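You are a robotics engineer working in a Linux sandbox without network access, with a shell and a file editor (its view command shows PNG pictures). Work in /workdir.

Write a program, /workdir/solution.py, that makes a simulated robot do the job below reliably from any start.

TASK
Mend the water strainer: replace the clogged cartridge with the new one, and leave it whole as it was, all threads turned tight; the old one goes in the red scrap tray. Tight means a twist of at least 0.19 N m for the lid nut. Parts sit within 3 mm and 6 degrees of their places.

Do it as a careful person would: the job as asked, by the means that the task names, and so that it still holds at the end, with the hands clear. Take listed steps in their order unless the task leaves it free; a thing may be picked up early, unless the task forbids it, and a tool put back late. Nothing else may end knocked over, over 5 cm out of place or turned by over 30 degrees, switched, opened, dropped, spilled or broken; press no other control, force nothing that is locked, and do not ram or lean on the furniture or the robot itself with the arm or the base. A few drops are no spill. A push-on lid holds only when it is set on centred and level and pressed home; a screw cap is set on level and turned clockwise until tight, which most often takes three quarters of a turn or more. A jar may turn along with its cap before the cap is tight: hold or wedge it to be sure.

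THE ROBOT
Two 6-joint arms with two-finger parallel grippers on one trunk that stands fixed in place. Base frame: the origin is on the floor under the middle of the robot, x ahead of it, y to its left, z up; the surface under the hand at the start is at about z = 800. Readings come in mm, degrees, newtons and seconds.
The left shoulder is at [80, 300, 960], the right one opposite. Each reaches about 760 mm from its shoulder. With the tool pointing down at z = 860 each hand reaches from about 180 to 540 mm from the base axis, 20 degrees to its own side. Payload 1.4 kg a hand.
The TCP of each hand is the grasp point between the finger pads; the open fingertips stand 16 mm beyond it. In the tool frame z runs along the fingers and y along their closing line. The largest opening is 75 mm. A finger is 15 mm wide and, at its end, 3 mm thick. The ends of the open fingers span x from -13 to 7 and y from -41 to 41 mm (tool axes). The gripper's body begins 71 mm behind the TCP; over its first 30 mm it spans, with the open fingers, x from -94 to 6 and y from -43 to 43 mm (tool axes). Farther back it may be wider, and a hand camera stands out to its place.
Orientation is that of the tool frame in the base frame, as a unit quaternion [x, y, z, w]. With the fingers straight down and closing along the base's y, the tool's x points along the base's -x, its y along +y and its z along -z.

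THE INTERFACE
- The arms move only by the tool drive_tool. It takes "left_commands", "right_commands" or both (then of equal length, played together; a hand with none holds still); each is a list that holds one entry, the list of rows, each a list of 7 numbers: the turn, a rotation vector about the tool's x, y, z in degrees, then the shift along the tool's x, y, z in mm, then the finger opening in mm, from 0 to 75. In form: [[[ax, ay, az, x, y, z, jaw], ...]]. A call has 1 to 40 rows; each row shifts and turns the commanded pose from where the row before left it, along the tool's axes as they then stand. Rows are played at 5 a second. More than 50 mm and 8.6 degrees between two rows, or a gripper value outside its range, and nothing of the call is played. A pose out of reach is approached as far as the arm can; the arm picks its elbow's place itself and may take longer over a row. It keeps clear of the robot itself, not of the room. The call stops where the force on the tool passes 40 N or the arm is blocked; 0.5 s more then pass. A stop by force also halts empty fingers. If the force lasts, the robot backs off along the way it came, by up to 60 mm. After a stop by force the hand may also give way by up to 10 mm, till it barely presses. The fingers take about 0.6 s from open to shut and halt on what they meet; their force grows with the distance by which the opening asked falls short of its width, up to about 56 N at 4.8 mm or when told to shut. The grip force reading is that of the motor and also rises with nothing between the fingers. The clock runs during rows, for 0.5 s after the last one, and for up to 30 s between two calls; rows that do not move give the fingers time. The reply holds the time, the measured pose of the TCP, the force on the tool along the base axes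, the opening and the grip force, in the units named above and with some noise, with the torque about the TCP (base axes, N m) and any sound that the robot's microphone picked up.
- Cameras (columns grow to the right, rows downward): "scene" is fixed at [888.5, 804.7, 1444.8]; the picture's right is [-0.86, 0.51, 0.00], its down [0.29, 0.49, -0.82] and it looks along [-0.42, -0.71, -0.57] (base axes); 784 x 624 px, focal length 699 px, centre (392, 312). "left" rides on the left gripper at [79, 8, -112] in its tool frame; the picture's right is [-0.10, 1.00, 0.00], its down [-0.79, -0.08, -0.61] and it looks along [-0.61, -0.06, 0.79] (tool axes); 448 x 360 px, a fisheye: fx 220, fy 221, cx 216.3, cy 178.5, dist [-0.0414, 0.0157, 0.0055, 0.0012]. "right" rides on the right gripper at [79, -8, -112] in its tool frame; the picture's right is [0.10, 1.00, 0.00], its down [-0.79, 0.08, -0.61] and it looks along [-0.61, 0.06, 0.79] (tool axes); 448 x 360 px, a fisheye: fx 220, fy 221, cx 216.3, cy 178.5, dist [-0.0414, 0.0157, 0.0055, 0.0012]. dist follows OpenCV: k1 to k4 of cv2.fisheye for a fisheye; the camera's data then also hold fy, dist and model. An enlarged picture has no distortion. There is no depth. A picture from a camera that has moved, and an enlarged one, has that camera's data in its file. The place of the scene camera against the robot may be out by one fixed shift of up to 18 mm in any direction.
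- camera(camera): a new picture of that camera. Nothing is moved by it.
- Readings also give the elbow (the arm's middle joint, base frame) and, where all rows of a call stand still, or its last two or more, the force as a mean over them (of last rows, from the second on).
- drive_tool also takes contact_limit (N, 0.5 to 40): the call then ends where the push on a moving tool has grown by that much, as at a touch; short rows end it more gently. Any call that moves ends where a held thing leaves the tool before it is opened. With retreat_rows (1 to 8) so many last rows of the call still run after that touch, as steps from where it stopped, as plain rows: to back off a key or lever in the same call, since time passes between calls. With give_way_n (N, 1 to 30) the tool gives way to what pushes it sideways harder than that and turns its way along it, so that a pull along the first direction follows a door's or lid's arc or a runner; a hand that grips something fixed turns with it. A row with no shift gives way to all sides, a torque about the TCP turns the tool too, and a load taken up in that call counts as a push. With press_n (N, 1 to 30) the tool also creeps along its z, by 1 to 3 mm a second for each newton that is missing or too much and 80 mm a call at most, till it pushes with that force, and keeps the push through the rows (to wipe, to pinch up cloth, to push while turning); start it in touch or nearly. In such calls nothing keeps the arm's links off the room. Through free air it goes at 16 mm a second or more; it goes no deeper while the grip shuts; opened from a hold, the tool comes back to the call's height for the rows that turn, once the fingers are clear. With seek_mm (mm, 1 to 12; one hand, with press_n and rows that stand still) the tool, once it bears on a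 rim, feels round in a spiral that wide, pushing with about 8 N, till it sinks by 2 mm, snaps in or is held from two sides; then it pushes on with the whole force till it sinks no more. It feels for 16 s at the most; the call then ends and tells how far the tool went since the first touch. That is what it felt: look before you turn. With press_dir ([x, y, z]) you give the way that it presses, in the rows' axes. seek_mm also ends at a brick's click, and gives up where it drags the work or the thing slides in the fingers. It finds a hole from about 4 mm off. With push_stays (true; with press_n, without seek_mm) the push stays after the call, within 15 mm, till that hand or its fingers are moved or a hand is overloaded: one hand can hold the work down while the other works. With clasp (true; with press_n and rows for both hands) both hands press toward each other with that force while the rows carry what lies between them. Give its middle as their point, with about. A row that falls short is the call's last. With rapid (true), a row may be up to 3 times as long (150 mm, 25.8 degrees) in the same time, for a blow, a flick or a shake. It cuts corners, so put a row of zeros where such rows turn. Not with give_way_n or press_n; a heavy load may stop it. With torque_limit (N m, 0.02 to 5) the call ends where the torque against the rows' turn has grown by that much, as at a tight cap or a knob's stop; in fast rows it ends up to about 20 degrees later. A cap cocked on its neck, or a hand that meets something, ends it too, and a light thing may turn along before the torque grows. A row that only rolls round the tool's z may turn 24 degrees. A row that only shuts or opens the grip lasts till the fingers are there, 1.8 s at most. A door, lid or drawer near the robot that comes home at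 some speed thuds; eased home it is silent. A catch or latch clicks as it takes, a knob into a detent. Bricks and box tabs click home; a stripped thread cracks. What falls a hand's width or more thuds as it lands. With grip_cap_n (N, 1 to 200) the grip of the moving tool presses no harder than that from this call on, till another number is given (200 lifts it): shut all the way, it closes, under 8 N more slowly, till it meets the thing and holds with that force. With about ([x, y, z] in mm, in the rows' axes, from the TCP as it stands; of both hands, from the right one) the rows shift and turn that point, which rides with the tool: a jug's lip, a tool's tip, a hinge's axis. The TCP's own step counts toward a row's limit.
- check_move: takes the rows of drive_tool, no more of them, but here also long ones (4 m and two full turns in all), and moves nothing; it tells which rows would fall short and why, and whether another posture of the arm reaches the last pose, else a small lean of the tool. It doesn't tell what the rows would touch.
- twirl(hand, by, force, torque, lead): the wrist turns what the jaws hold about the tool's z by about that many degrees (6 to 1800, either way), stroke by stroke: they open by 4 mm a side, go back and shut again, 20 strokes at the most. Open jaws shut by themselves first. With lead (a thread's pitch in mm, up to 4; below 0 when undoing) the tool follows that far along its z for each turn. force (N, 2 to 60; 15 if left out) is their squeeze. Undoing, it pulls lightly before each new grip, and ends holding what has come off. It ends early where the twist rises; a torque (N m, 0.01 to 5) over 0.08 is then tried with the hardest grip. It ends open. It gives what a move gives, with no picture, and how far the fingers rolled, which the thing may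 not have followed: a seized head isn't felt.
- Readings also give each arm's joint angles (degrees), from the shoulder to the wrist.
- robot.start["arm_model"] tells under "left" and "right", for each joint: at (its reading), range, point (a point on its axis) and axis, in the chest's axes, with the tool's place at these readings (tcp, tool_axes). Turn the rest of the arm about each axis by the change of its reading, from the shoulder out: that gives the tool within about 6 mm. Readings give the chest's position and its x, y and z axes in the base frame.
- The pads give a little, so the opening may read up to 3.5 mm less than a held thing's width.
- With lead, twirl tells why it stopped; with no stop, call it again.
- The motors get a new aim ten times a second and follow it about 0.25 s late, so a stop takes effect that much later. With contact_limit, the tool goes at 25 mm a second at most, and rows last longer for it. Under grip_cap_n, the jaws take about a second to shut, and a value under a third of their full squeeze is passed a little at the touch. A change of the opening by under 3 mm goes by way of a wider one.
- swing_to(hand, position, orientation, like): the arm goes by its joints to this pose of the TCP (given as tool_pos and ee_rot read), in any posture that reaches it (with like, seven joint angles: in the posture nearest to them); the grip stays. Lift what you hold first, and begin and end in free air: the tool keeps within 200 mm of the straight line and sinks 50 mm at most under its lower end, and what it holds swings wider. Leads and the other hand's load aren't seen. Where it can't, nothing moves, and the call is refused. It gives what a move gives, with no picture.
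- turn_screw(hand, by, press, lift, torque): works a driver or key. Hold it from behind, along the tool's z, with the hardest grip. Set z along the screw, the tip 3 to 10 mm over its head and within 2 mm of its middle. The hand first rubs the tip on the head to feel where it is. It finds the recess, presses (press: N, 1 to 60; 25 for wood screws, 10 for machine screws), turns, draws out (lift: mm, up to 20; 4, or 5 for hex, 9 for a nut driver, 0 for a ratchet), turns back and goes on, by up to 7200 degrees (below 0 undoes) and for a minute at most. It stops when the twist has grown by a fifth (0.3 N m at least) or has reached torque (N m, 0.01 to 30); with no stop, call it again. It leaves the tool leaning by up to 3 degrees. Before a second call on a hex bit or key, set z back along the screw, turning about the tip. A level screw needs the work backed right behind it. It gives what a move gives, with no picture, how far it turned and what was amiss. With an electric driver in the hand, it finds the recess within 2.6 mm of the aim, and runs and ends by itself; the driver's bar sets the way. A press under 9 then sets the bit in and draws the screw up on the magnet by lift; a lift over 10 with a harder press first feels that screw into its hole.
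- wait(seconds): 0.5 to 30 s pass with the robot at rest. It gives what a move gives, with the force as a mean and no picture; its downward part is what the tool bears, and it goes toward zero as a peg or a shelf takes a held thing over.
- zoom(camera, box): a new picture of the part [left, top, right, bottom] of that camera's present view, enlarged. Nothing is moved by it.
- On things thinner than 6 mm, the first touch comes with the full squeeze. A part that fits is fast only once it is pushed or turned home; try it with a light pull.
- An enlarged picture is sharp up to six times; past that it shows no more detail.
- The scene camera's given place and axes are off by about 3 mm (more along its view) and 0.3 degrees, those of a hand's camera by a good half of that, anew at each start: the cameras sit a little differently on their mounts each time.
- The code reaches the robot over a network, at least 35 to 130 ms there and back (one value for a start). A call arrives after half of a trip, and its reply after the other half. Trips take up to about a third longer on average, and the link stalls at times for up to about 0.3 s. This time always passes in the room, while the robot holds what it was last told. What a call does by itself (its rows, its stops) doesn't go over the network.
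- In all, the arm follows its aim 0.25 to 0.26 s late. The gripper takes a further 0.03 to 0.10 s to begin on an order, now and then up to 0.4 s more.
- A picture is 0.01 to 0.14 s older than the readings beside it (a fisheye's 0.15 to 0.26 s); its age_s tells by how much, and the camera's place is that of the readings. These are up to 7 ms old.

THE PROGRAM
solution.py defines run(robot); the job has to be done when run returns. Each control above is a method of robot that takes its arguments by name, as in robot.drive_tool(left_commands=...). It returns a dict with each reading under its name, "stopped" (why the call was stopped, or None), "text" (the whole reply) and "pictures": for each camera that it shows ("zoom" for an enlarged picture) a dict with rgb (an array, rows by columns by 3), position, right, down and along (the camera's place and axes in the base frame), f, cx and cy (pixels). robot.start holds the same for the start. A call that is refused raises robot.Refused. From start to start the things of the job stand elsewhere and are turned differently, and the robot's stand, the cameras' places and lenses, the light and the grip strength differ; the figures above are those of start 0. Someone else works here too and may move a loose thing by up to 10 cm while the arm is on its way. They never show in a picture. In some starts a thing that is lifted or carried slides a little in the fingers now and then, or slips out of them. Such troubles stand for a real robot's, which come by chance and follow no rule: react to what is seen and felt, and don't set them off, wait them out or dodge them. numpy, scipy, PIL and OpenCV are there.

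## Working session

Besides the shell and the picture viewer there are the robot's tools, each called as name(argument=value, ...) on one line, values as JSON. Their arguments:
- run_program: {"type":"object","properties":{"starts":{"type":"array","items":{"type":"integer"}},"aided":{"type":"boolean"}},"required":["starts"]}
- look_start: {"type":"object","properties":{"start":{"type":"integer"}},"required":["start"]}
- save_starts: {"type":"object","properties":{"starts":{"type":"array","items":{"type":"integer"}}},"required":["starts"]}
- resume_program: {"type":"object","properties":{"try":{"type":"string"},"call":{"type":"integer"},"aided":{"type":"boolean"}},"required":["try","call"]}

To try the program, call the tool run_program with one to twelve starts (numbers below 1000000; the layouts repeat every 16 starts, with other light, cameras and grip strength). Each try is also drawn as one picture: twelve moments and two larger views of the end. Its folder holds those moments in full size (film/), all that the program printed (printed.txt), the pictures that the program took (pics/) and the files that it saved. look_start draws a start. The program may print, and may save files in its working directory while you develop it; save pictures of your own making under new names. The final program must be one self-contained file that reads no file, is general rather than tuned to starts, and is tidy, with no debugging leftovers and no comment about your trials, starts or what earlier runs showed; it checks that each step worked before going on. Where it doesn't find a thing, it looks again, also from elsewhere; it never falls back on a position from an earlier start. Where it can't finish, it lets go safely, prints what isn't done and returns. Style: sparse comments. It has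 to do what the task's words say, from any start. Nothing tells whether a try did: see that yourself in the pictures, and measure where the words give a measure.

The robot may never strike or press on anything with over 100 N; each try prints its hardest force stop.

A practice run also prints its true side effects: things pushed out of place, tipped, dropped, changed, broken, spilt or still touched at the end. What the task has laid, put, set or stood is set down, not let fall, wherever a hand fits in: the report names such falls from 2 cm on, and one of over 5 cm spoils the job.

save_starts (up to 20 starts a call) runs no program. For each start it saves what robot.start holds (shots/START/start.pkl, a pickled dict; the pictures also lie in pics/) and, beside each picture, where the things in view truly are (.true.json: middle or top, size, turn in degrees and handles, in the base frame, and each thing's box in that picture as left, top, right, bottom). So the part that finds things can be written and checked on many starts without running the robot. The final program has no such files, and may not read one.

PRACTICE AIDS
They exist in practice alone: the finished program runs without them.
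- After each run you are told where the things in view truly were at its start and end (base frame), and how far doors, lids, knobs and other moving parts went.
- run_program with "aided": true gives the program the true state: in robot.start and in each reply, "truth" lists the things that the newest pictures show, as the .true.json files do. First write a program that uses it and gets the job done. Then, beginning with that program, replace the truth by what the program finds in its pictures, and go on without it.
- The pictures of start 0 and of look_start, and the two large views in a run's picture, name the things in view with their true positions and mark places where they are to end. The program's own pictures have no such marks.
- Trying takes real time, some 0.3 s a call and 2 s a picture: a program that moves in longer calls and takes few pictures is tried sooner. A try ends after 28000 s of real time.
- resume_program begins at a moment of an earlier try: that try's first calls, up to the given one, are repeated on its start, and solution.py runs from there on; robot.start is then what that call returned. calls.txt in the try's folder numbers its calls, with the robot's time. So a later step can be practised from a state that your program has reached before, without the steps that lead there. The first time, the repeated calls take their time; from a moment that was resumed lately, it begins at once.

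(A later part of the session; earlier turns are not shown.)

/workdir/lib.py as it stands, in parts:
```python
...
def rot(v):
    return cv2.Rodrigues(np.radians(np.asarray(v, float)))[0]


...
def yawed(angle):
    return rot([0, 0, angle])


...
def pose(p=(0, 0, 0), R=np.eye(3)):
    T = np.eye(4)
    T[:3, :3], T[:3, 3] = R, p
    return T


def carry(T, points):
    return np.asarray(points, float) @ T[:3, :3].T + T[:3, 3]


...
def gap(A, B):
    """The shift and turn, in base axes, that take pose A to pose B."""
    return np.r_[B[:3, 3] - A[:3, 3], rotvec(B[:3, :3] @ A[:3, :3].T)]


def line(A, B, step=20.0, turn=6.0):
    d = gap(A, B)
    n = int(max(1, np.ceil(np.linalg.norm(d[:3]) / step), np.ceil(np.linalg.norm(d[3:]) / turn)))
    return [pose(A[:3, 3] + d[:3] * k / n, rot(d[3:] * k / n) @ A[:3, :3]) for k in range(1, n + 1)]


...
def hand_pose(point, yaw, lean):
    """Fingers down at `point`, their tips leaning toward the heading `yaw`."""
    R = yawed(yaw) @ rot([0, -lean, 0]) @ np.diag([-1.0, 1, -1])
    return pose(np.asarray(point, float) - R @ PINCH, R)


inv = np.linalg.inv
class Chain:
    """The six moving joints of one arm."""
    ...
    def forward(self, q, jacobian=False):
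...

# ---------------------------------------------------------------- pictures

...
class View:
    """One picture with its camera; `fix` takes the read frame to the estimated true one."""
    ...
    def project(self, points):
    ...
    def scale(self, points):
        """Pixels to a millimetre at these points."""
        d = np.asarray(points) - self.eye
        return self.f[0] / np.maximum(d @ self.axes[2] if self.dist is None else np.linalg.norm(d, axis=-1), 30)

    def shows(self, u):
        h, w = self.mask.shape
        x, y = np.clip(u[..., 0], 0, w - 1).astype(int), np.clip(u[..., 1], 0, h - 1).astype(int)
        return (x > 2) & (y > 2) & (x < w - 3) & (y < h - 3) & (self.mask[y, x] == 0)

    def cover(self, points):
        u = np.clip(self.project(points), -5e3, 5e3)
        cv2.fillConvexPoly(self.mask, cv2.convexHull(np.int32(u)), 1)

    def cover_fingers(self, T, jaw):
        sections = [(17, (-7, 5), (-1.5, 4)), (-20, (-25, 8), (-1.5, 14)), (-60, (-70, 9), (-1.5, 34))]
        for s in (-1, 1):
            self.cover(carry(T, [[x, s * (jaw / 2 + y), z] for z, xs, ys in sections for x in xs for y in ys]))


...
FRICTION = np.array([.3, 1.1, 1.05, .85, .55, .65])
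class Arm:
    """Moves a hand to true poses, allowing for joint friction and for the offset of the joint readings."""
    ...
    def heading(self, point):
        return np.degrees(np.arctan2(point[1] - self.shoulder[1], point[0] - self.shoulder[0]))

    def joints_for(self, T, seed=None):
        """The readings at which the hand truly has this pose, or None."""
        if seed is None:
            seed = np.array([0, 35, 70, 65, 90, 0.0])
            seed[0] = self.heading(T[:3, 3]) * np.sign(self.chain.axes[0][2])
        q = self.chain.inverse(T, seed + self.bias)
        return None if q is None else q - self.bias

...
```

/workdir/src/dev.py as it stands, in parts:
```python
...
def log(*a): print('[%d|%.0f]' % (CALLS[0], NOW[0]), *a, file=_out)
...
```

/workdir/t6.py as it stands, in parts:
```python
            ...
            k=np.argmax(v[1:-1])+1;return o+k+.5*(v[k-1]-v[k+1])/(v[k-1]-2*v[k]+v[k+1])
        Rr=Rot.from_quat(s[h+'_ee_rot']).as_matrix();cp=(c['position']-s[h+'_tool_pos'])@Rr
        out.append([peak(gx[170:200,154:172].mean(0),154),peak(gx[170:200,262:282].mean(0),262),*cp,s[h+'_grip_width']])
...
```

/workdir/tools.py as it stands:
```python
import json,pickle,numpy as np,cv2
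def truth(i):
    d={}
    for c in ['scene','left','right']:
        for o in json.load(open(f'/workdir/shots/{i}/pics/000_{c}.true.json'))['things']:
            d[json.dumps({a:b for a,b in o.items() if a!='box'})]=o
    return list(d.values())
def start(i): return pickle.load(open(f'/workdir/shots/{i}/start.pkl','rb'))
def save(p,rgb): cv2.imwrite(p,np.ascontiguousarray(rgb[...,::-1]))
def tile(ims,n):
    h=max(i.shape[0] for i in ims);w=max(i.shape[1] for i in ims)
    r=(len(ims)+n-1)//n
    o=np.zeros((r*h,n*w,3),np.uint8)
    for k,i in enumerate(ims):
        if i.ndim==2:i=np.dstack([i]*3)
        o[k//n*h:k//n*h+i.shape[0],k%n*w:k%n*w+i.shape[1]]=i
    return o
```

View /workdir/v/a.png

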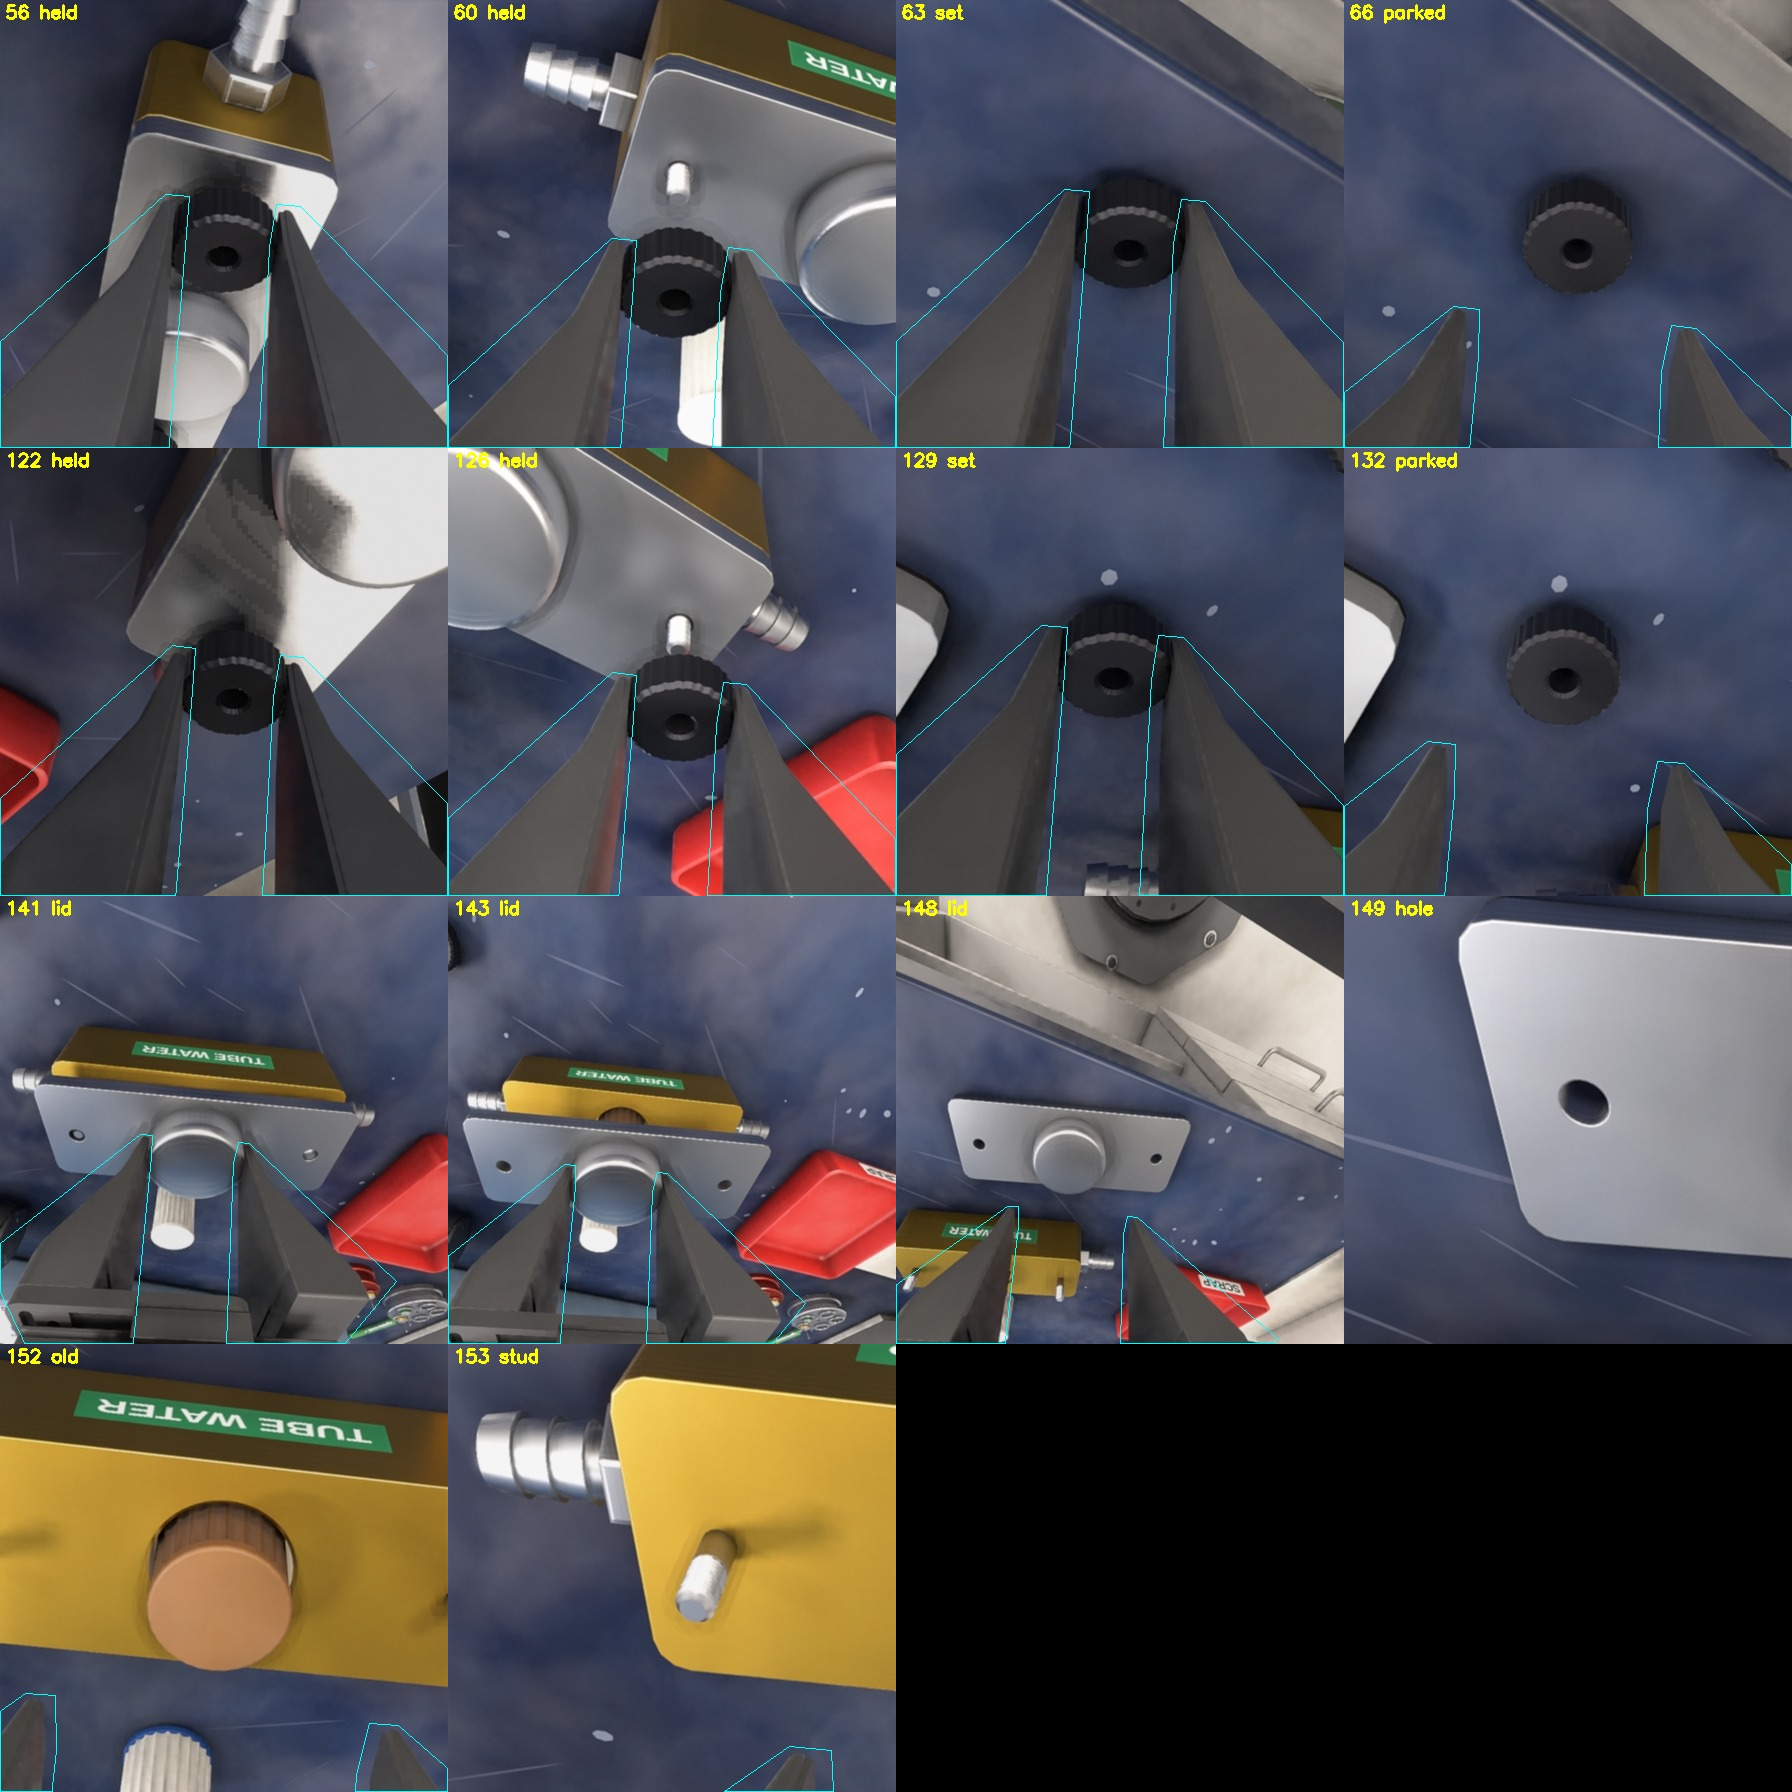

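```bash
cd /workdir && cat > t8.py <<'E'
from lib import *
from tools import *
import sys
ims=[]
for i in range(16):
    s=start(i); g=np.mgrid[150:650:2,-500:420:2].transpose(1,2,0); P=np.dstack([g,np.full(g.shape[:2],800)])
    best=np.full(g.shape[:2],-1.);im=np.zeros(g.shape[:2]+(3,),np.uint8)
    for c in ('scene','left','right'):
        v=View(s['pictures'][c])
        if c!='scene':
            T=pose(s[c+'_tool_pos'],Rotation.from_quat(s[c+'_ee_rot']).as_matrix()); v.cover_fingers(T,75); v.cover(carry(T,[[x,y,z] for x in(-90,10) for y in(-75,75) for z in(-60,-110)]))
        u=v.project(P); d=P-v.eye; d=d/np.linalg.norm(d,axis=-1,keepdims=True)
        w=np.where(v.shows(u)&(np.linalg.norm(u-v.centre,axis=-1)<(205 if c!='scene' else 999)),-d[...,2]*(1 if c!='scene' else .6),-1)
        k=w>best; best=np.maximum(w,best); u=u.astype(np.float32)
        im[k]=cv2.remap(v.rgb,u[...,0],u[...,1],cv2.INTER_LINEAR)[k]
    im=im[::-1,::-1].copy()
    px=lambda x,y:(int((420-y)/2),int((650-x)/2))
    for x in range(200,700,100): cv2.putText(im,str(x),px(x,420),0,.4,(255,255,0)); cv2.line(im,px(x,420),px(x,380),(255,255,0))
    for y in(-300,300): cv2.circle(im,px(60,y),250,(0,255,0),1)
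    cv2.putText(im,str(i),(400,20),0,.7,(0,255,255),2)
    ims.append(im)
save('v/a.png',tile(ims,4))
E
python3 t8.py
```

```text
(no output)
```

View /workdir/v/a.png

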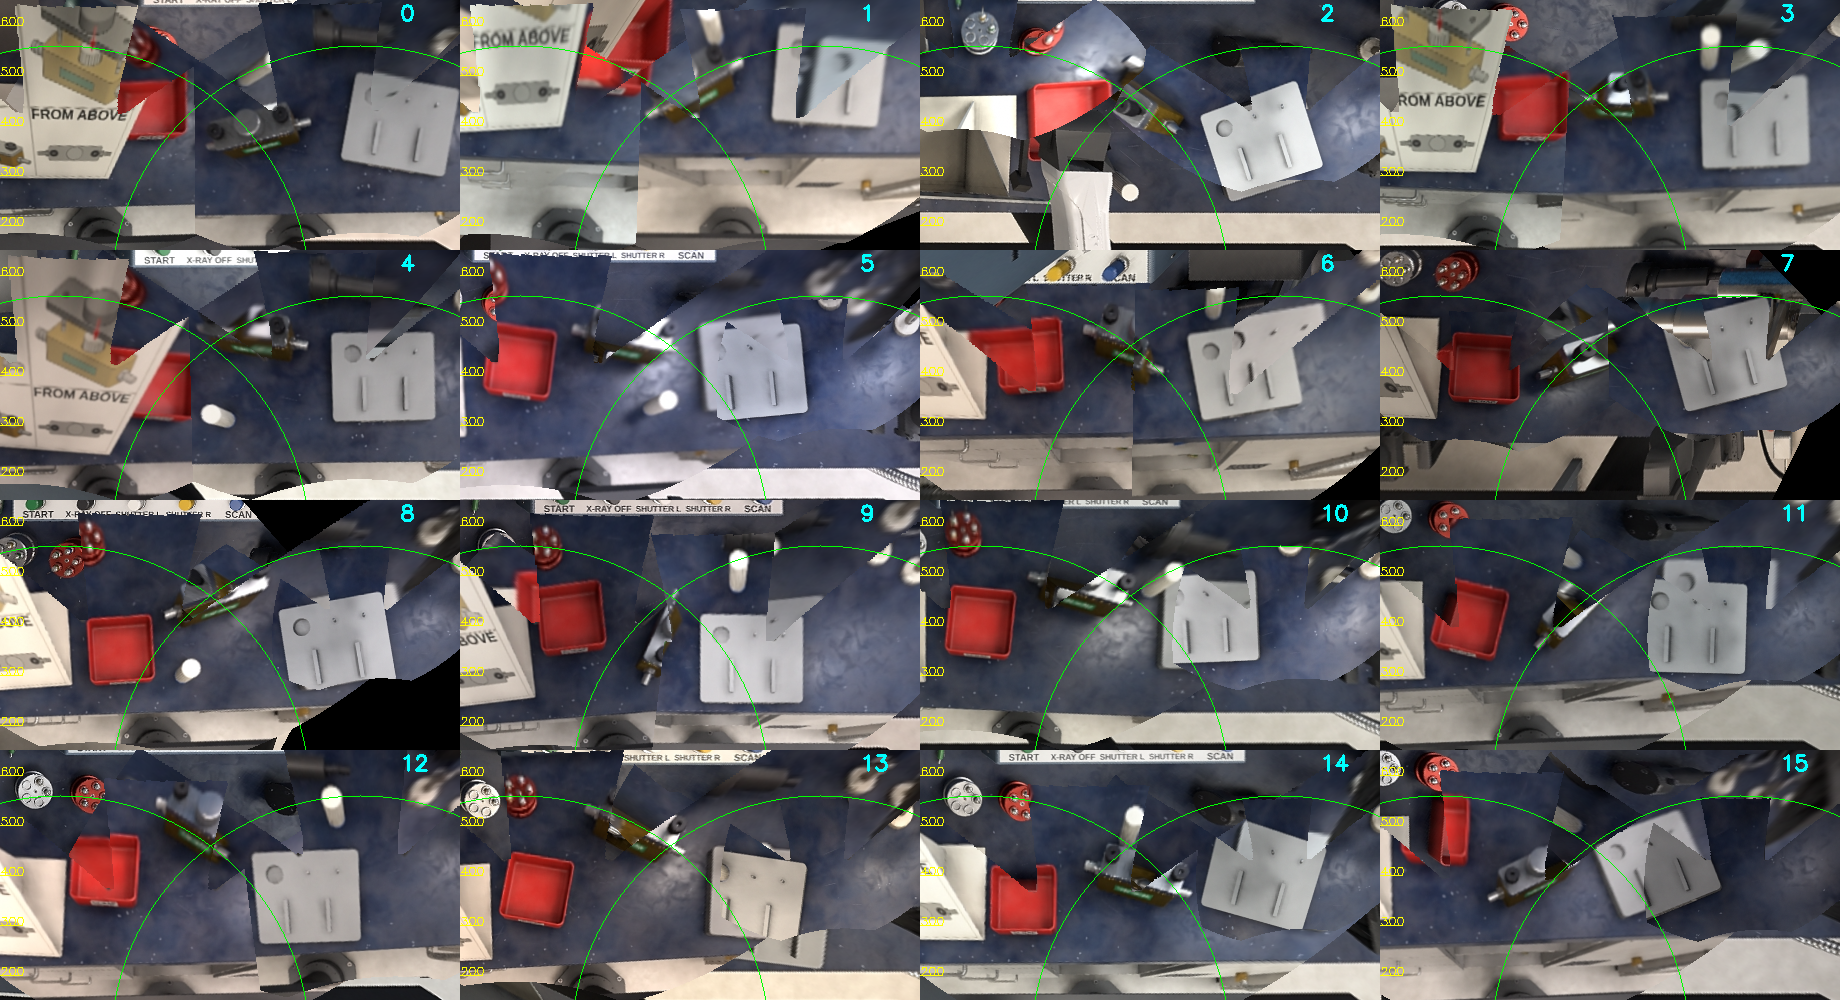

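```bash
cd /workdir && cat > t7.py <<'E'
from lib import *
from tools import *
from scipy.optimize import least_squares
np.set_printoptions(linewidth=200,suppress=True,precision=2)
for i in (0,9):
    L,ch,b=pickle.load(open(f'runs/011_start{i}/log.pkl','rb'))
    L=[l for l in L if l[3]>.6]
    C=Chain.__new__(Chain);C.__dict__=ch
    Q=np.array([l[0] for l in L]);AIM=np.array([l[1] for l in L])
    way=np.clip((AIM-Q)/FRICTION*1.5,-1,1)
    def res(x,use):
        S=pose([x[6],x[7],800],yawed(x[8]));M=pose(x[9:12],rot(x[12:15]))
        r=[gap(S,C.forward(q+x[:6]+x[15:21]*w*use[0]+x[21:27]*e*use[1]+x[27:33]*(q-Q.mean(0))/100*use[2])@M@l[2]) for q,w,e,l in zip(Q,way,AIM-Q,L)]
        return np.array(r)
    for use in ((0,0,0),(1,0,0),(0,1,0),(1,0,1)):
        x0=np.zeros(33);x0[6:9]=[*b['centre'][:2],b['yaw']]
        sig=np.r_[[3]*6,.4,.4,.4,[1.5]*3,[.2]*3,[1]*12,[3]*6]
        s=least_squares(lambda x:np.r_[(res(x,use)/.3).ravel(),(x-x0)/sig],x0,loss='soft_l1');x=s.x
        print(i,len(L),use,'rms',res(x,use).std(0),'b',x[:6],'M',x[9:15],'\n    bl',x[15:21]*use[0]+x[21:27]*use[1],x[27:]*use[2])
    if i==0: print(np.c_[[l[5] for l in L],[l[3] for l in L],Q[:,5],(AIM-Q),res(x,use)].round(1))
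E
python3 t7.py
```

```text
0 34 (0, 0, 0) rms [0.53 0.75 0.53 0.46 0.37 0.25] b [-0.34  0.27  0.19 -0.56 -0.7   0.78] M [ 0.3  -1.24 -0.49 -0.3   0.51  0.02] 
    bl [0. 0. 0. 0. 0. 0.] [0. 0. 0. 0. 0. 0.]
0 34 (1, 0, 0) rms [0.37 0.58 0.48 0.47 0.39 0.18] b [-0.49  0.14  0.18 -0.36 -0.75  0.74] M [-0.11 -0.95  0.45 -0.28  0.4   0.01] 
    bl [-0.16 -0.04 -0.07 -0.09 -0.13 -0.04] [0. 0. 0. 0. 0. 0.]
0 34 (0, 1, 0) rms [0.34 0.55 0.48 0.47 0.39 0.16] b [-0.49  0.1   0.21 -0.36 -0.75  0.75] M [-0.15 -1.05  0.58 -0.27  0.38  0.01] 
    bl [-0.28 -0.06 -0.08 -0.13 -0.23 -0.08] [0. 0. 0. 0. 0. 0.]
0 34 (1, 0, 1) rms [0.41 0.55 0.43 0.46 0.37 0.14] b [-0.46 -0.02  0.45 -0.62 -0.63  0.6 ] M [ 0.46 -1.15  0.19 -0.21  0.55  0.01] 
    bl [-0.15 -0.04 -0.06 -0.08 -0.15 -0.03] [ 0.37  0.59 -0.11  0.47  2.69 -0.1 ]
[[  3.    0.8   0.    0.2   0.9   0.5  -0.8   0.5  -0.7  -0.1   0.1  -0.6   0.7  -0.1   0.2]
 [  5.    0.8   0.    0.3  -1.2   0.8  -0.8   0.6   0.1  -0.1   0.4  -0.4   0.9  -0.2   0.2]
 [  7.    0.8 -87.5   0.4  -0.2   0.    0.7  -0.3  -0.6   1.1  -0.6  -1.   -0.2   0.3   0. ]
 [  9.    0.8   1.5  -0.2  -0.   -0.1  -0.8   0.8   0.7  -0.   -0.1  -0.6   0.8  -0.1   0. ]
 [ 11.    0.9  89.3  -0.2  -0.1  -0.1   0.4   0.5   0.7   0.    1.1   0.1   0.6   0.3   0. ]
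 [ 13.    0.9  87.3  -0.    1.1   0.6  -0.7  -0.5  -0.7   0.1  -0.   -0.1   0.3   0.3   0.1]
 [ 18.    0.9  86.5  -0.4   0.1  -0.3   0.5   0.6   0.8  -0.3   0.4  -0.    0.1   0.2  -0. ]
 [ 23.    0.8  86.8  -0.5   0.1  -0.3   0.5   0.3   0.4  -0.3   0.2   0.1  -0.    0.5   0. ]
 [ 28.    0.8  86.2  -0.4   0.   -0.3   0.9   0.5   0.6  -0.5   0.1   0.1  -0.1   0.5  -0. ]
 [ 33.    0.8  86.   -0.4  -0.1  -0.1   0.2   0.7   0.7  -0.2  -0.1   0.5  -0.3   0.3  -0.1]
 [ 38.    0.8  86.1  -0.5  -0.1  -0.1   0.8   0.6   0.6  -0.   -0.2   0.6  -0.5   0.5   0. ]
 [ 43.    0.8  86.   -0.6  -0.1  -0.1   0.6   0.6   0.6   0.1  -0.3   0.7  -0.7   0.3  -0. ]
 [ 48.    0.7  86.2  -0.6   0.   -0.3   0.8   0.7   0.3   0.1  -0.8   0.8  -0.9   0.2  -0. ]
 [ 53.    0.7  86.2  -0.9  -0.   -0.2   0.6   0.6   0.2   0.1   0.1   0.1  -0.    0.3  -0. ]
 [ 59.    0.8  -1.9  -0.9  -0.1  -0.3  -0.4   0.3   0.2   0.2   0.   -1.1   1.    0.1   0.1]
 [ 69.    0.9  -1.6  -0.3   0.8  -0.8   0.8  -0.7  -1.2  -0.9   0.9  -0.1  -0.1   0.    0.3]
 [ 71.    0.9  -0.5  -0.2  -1.7   1.   -0.7   0.    0.5  -1.    1.5   0.7   0.3  -0.2   0.3]
 [ 73.    0.8 -88.3  -0.2   0.1  -0.1   1.   -0.3  -1.2  -0.    1.2   0.5  -0.8   0.4   0.5]
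 [ 75.    0.9  -0.4  -0.8   0.1  -0.   -1.1   0.5   0.3  -0.   -0.5   0.1   0.2  -0.2  -0. ]
 [ 77.    0.9  87.7  -0.7  -0.    0.3   0.6   0.6   0.3   0.    0.   -0.1  -0.2  -0.1  -0.2]
 [ 79.    0.9  88.4  -0.5   0.2   1.   -0.8   0.2   0.2  -0.2   0.7  -0.   -0.3  -0.3   0. ]
 [ 84.    0.9  87.9  -0.8  -0.1   0.2   0.3   0.5   0.2   0.4  -0.   -0.3  -0.2  -0.2  -0.2]
 [ 89.    0.9  87.9  -0.7   0.2  -0.1   0.8   0.8   0.2   0.3   0.1   0.   -0.1  -0.2  -0.2]
 [ 94.    0.9  87.7  -0.6   0.2  -0.2   0.4   0.8   0.3   0.2  -0.1  -0.2  -0.1  -0.1  -0.2]
 [ 99.    0.8  87.8  -0.7   0.2  -0.2   0.5   0.5   0.3  -0.    0.1  -0.2  -0.1  -0.1  -0.1]
 [104.    0.8  87.7  -0.6   0.1  -0.    0.6   0.4   0.3  -0.8  -0.9  -0.   -0.3   0.   -0. ]
 [109.    0.8  87.6  -0.5   0.1  -0.    0.5   0.6   0.5   0.3  -0.1  -0.3  -0.1  -0.1  -0.1]
 [114.    0.8  87.5  -0.4   0.1  -0.    0.5   0.5   0.6   0.1  -0.2  -0.2  -0.2  -0.1  -0.1]
 [119.    0.8  87.4  -0.4   0.3  -0.2   0.8   0.6   0.8   0.2  -0.1  -0.1  -0.1  -0.2  -0.1]
 [125.    0.9  -0.8  -0.4  -0.   -0.2  -0.6   0.8   1.1  -0.3  -0.7   0.3   0.1  -0.2  -0. ]
 [135.    0.9  17.1   0.4   1.4  -1.7   1.2   0.8   1.2  -0.1   0.   -0.    0.5  -0.3   0. ]
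 [137.    0.9  17.5   0.1   1.    0.5  -0.5   0.1   0.8  -0.    0.6   0.2   0.5  -0.6   0.1]
 [139.    0.9  17.5   0.    0.2  -0.3   0.    0.2   0.1   0.6  -0.3   0.2   0.6  -0.6   0.1]
 [151.    0.9  16.7  -0.2   1.3  -1.4   0.8  -0.4  -0.5   0.6  -1.    0.3   0.3  -1.4  -0.1]]
9 12 (0, 0, 0) rms [1.43 1.06 0.59 0.57 0.21 0.23] b [ 0.45  1.98 -3.17  2.61  1.61  0.17] M [ 2.99  0.25 -2.05  0.21  0.41 -0.  ] 
    bl [0. 0. 0. 0. 0. 0.] [0. 0. 0. 0. 0. 0.]
9 12 (1, 0, 0) rms [0.34 0.41 0.48 0.57 0.21 0.1 ] b [ 0.39  1.89 -2.51  2.09  1.54  0.24] M [ 1.08  0.36 -3.83  0.23  0.33 -0.  ] 
    bl [-0.17 -0.07  0.03 -0.08 -0.14 -0.09] [0. 0. 0. 0. 0. 0.]
9 12 (0, 1, 0) rms [0.29 0.41 0.47 0.56 0.22 0.1 ] b [ 0.42  1.89 -2.64  2.22  1.55  0.23] M [ 1.25  0.38 -3.34  0.25  0.33 -0.  ] 
    bl [-0.46 -0.04  0.05 -0.09 -0.12 -0.1 ] [0. 0. 0. 0. 0. 0.]
9 12 (1, 0, 1) rms [0.29 0.26 0.45 0.56 0.23 0.1 ] b [ 0.39  2.15 -3.76  3.32  1.54  0.06] M [ 1.35  0.57 -0.38  0.3   0.17 -0.01] 
    bl [-0.16 -0.09 -0.03  0.01 -0.14 -0.1 ] [-1.33  0.04  0.29 -3.21 -0.78  0.04]
```

```bash
cd /workdir && grep sight runs/011_start0/out.txt | tail -2; cat >> tools.py <<'E'
import glob
def load(run,pat):
    import lib
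    out=[]
    for f in sorted(sum([glob.glob(glob.glob('/workdir/runs/'+run+'*')[0]+'/dbg/'+p+'.pkl') for p in pat.split(',')],[])):
        d,Ts,tr=pickle.load(open(f,'rb'))
        v=lib.View(dict(rgb=d['rgb'],position=d['eye'],right=d['axes'][0],down=d['axes'][1],along=d['axes'][2],f=d['f'][0],fy=d['f'][1],cx=d['centre'][0],cy=d['centre'][1],dist=d['dist']))
        v.mask=d['mask']; v.name=f.split('/')[-1][4:-4]; v.Ts=Ts; v.truth=tr; v.extra=d; out.append(v)
    return out
def rect(v,T,r,px=400,grid=1):
    import lib
    g=(np.mgrid[0:px,0:px].transpose(1,2,0)[...,::-1]+.5)/px*2*r-r
    u=(v.project(lib.carry(T,np.dstack([g,np.zeros((px,px))])))-.5).astype(np.float32)
    im=cv2.remap(v.rgb,u[...,0],u[...,1],cv2.INTER_CUBIC)
    for k in np.arange(-int(r/grid),int(r/grid)+1)*grid:
        c=int((k+r)/2/r*px); L=8 if round(k/grid)%5==0 else 3
        cv2.line(im,(c,px//2-L),(c,px//2+L),(0,255,255),1); cv2.line(im,(px//2-L,c),(px//2+L,c),(0,255,255),1)
    return im
def draw(v,*fits,tag=''):
    im=v.rgb.copy()
    for f in fits:
        for u,h in zip(f.u,f.hits):
            if np.abs(u).max()<3000: cv2.circle(im,(int(u[0]*16-8),int(u[1]*16-8)),9,(0,255,0) if h>.4 else (255,0,0),-1,cv2.LINE_AA,4)
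    cv2.putText(im,tag+' '+' '.join('%.2f'%f.score for f in fits),(5,18),0,.6,(255,255,0),2)
    return im
E
cat > t9.py <<'E'
from lib import *
from tools import *
s=load('011_start0','*_151_s')[0]; T=s.Ts[0]; print(T[:3,3])
old,stud=load('011_start0','*old,*stud')
# the later views were taken after the filter's update: carry the fit over through the camera frame
def cam(v): return pose(v.eye,v.axes.T)
T2=cam(old)@inv(cam(s))@T
ims=[rect(old,T2@pose([0,0,42]),25,450),rect(old,T2@pose([0,0,58]),25,450),rect(stud,T2@pose([56,0,61]),8,450),rect(stud,T2@pose([56,0,42]),16,450)]
h=load('011_start0','*hole')[0]; ims.append(rect(h,pose([276+56*np.cos(np.radians(-76)),-73+56*np.sin(np.radians(-76)),808],yawed(-76)),16,450))
n=load('011_start0','*parked'); 
ims.append(rect(n[1],pose([326,-224,816]),20,450)); ims.append(cv2.resize((np.clip(n[1].rgb[110:310,120:320]*2.5,0,255)).astype(np.uint8),(450,450),interpolation=cv2.INTER_CUBIC))
n=load('011_start0','*60_held')[0]; ims.append(cv2.resize((np.clip(n.rgb[150:350,130:330]*1.5,0,255)).astype(np.uint8),(450,450),interpolation=cv2.INTER_CUBIC))
save('v/a.png',tile(ims,4))
E
python3 t9.py
```

```text
[139|287] sight 0.89 [ 0.9 -1.2  0.3  0.6 -0.6 -0. ] [-0.4 -1.1 -0.3] [ 375.9 -103.9  -77.6]
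[151|304] sight 0.92 [-0.2 -0.8  0.   0.3 -1.  -0.1] [-0.5 -1.3 -0.6] [ 375.4 -104.3  -77.7]
[ 375.68701846 -104.78178648  800.0113769 ]
```

View /workdir/v/a.png

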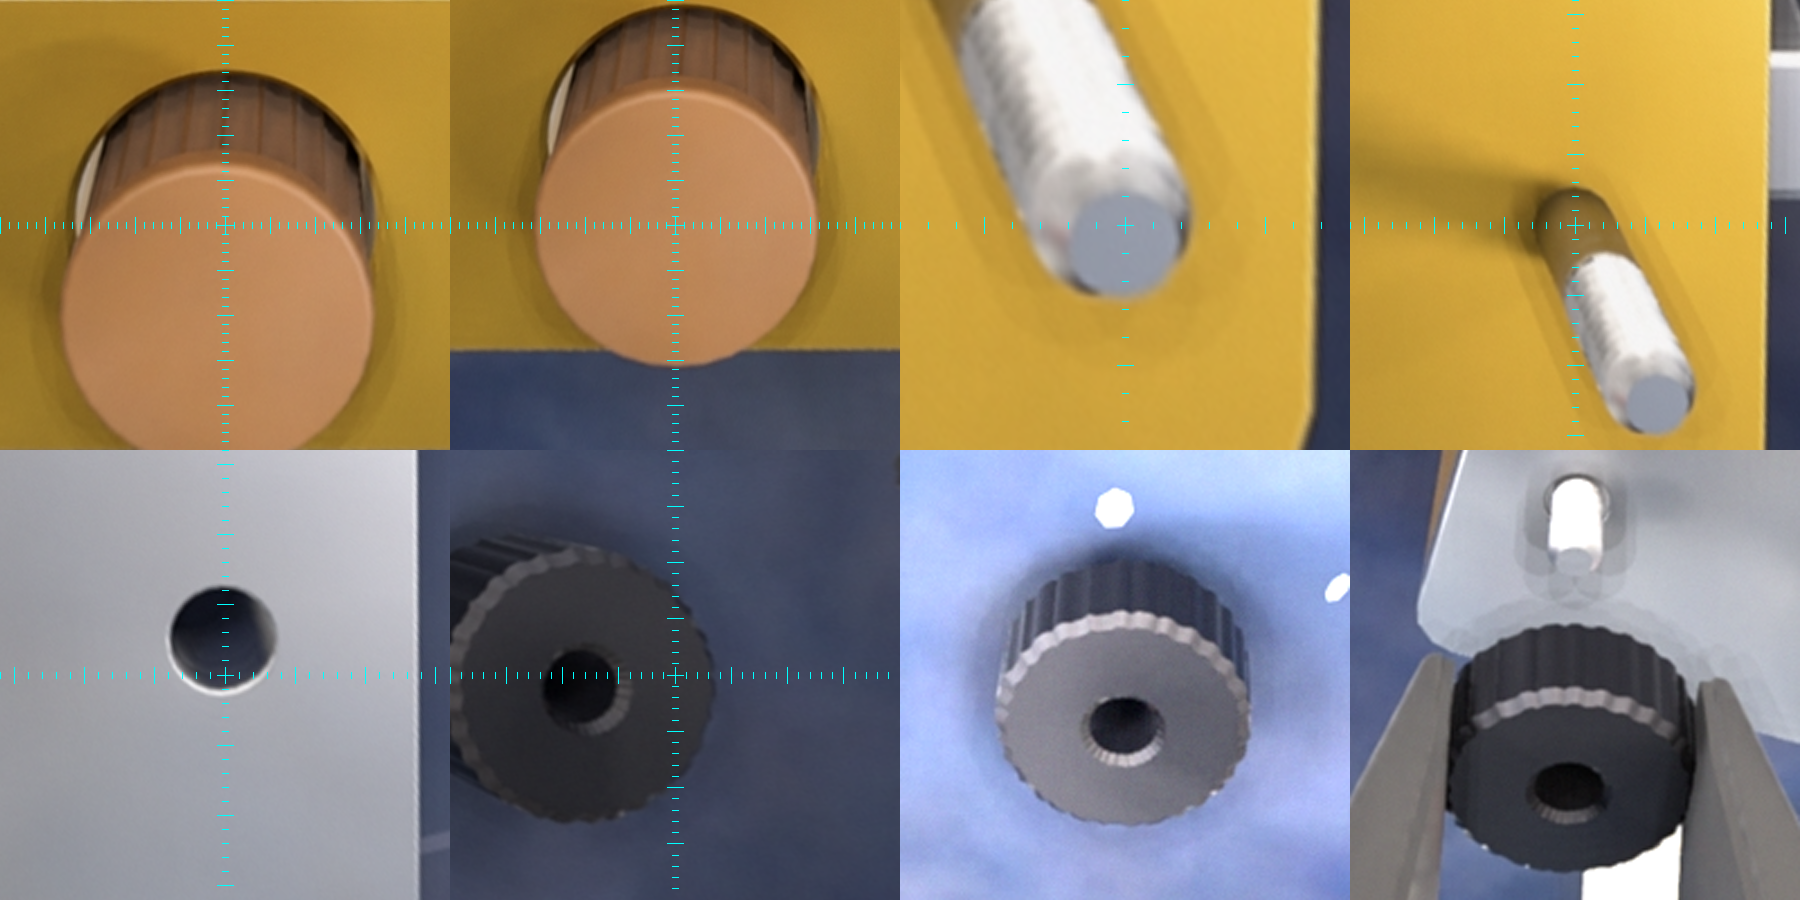

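```bash
cd /workdir && cat > t10.py <<'E'
from lib import *
from tools import *
import re
np.set_printoptions(linewidth=200,suppress=True,precision=3)
class R: start=start(9)
A=Arm(R,'right'); c=np.array([410,-2,861.]); h=A.heading(c)
X=[];Y=[]
for l in open('runs/011_start9/out.txt'):
    if '] t ' not in l: continue
    b=float(l.split()[3]); arr=[np.array(a.split(),float) for a in re.findall(r'\[([-\d. ]+)\]',l)[:4]]
    q=A.joints_for(hand_pose(c,h+b,10)); T,J=A.chain.forward(q,True)
    tau=np.degrees(J[:3]).T@arr[1]/1000+J[3:].T@arr[2]/100
    X.append(arr[3]);Y.append(tau)
X=np.array(X);Y=np.array(Y)
for j in range(6):
    p=np.polyfit(X[:,j],Y[:,j],1); print(j,p,'rms deg',np.std((Y[:,j]-np.polyval(p,X[:,j]))/p[0]),np.ptp(X[:,j]))
E
python3 t10.py
```

```text
0 [-0.73   0.059] rms deg 0.2908997663868405 1.6
1 [-0.731  0.358] rms deg 0.6603440217641623 0.4
2 [0.134 0.484] rms deg 3.238087626615985 0.5
3 [0.013 0.262] rms deg 18.646911665809174 2.3
4 [-0.133 -0.009] rms deg 0.49727178244192594 1.7999999999999998
5 [-0.145  0.001] rms deg 0.42581546489462124 5.2
```

```bash
cd /workdir && cat > t11.py <<'E'
from lib import *
from tools import *
ims=[]
c=[]
for i in range(32):
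  s=start(i); v=View(s['pictures']['scene'])
  for side in('left','right'):
    T=pose(s[side+'_tool_pos'],Rotation.from_quat(s[side+'_ee_rot']).as_matrix())
    m=carry(T,[-40,0,-130]); u=v.project(m); d=(m-v.eye)/np.linalg.norm(m-v.eye)
    if 100<u[0]<684 and 110<u[1]<520: c.append((abs(d@T[:3,1]),i,side))
c.sort()
for _,i,side in c[:3]+c[-1:]:
    s=start(i); v=View(s['pictures']['scene']); T=pose(s[side+'_tool_pos'],Rotation.from_quat(s[side+'_ee_rot']).as_matrix())
    m=carry(T,[-30,0,-130]); u=v.project(m); r=int(190*v.scale(m)); o=np.int32(u)-r; k=450/r/2
    im=cv2.warpAffine(v.rgb,np.array([[k,0,-o[0]*k],[0,k,-o[1]*k]]),(450,450),flags=cv2.INTER_CUBIC)
    im=np.uint8(255*(im/255)**.6)
    for z in(0,-71,-131,-170,-240):
        for y in(-80,-60,-40,0,40,60,80):
            p=(v.project(carry(T,[-43 if z else 0,y,z]))-o)*k; cv2.circle(im,tuple(np.int32(p)),2,(255,0,0) if y>0 else (0,255,0),-1)
    p=(v.project(carry(T,[79,0,-112]))-o)*k; cv2.circle(im,tuple(np.int32(p)),3,(0,255,255),-1)
    cv2.putText(im,'%d %s %.2f'%(i,side,_),(5,20),0,.6,(255,255,0)); ims.append(im)
save('v/a.png',tile(ims,4))
E
python3 t11.py
```

```text
(no output)
```

View /workdir/v/a.png

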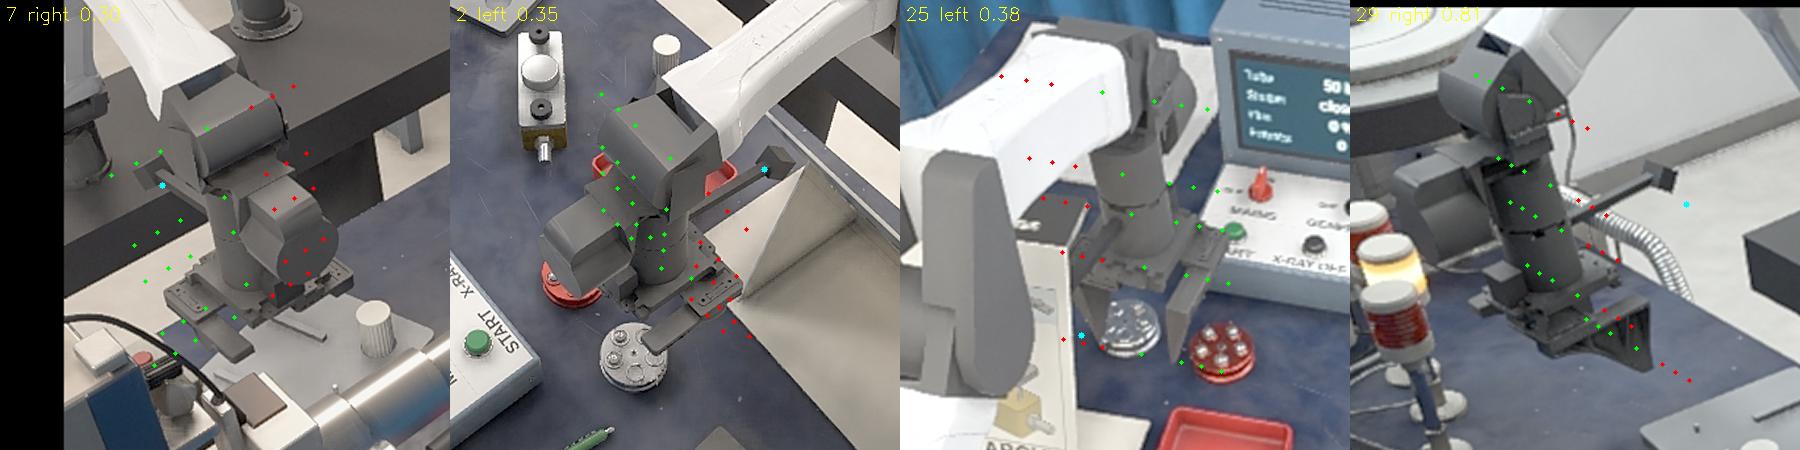

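```bash
cd /workdir && cat > t12.py <<'E'
from lib import *
from tools import *
v=View(start(0)['pictures']['scene'])
d=v.axes.T@np.r_[(np.array([102,82])-v.centre)/v.f,1]
P=np.array([v.eye+d*(z-v.eye[2])/d[2] for z in range(940,1120,20)]);print(P.round())
ims=[]
for i,sh in ((4,0),(3,0),(7,100),(12,100),(6,100),(14,100)):
    w=View(start(i)['pictures']['scene']); im=w.rgb.copy()
    for p,u in zip(P,w.project(P+[0,sh,0])):
        cv2.circle(im,tuple(np.int32(u)),2,(255,0,0),-1); cv2.putText(im,'%d'%p[2],tuple(np.int32(u)),0,.35,(255,255,0))
    ims.append(cv2.resize(im,None,fx=.75,fy=.75,interpolation=cv2.INTER_AREA))
save('v/a.png',tile(ims,3))
E
python3 t12.py
```

```text
[[  611. -1029.   940.]
 [  622.  -956.   960.]
 [  633.  -883.   980.]
 [  644.  -811.  1000.]
 [  655.  -738.  1020.]
 [  666.  -665.  1040.]
 [  677.  -593.  1060.]
 [  688.  -520.  1080.]
 [  699.  -448.  1100.]]
```

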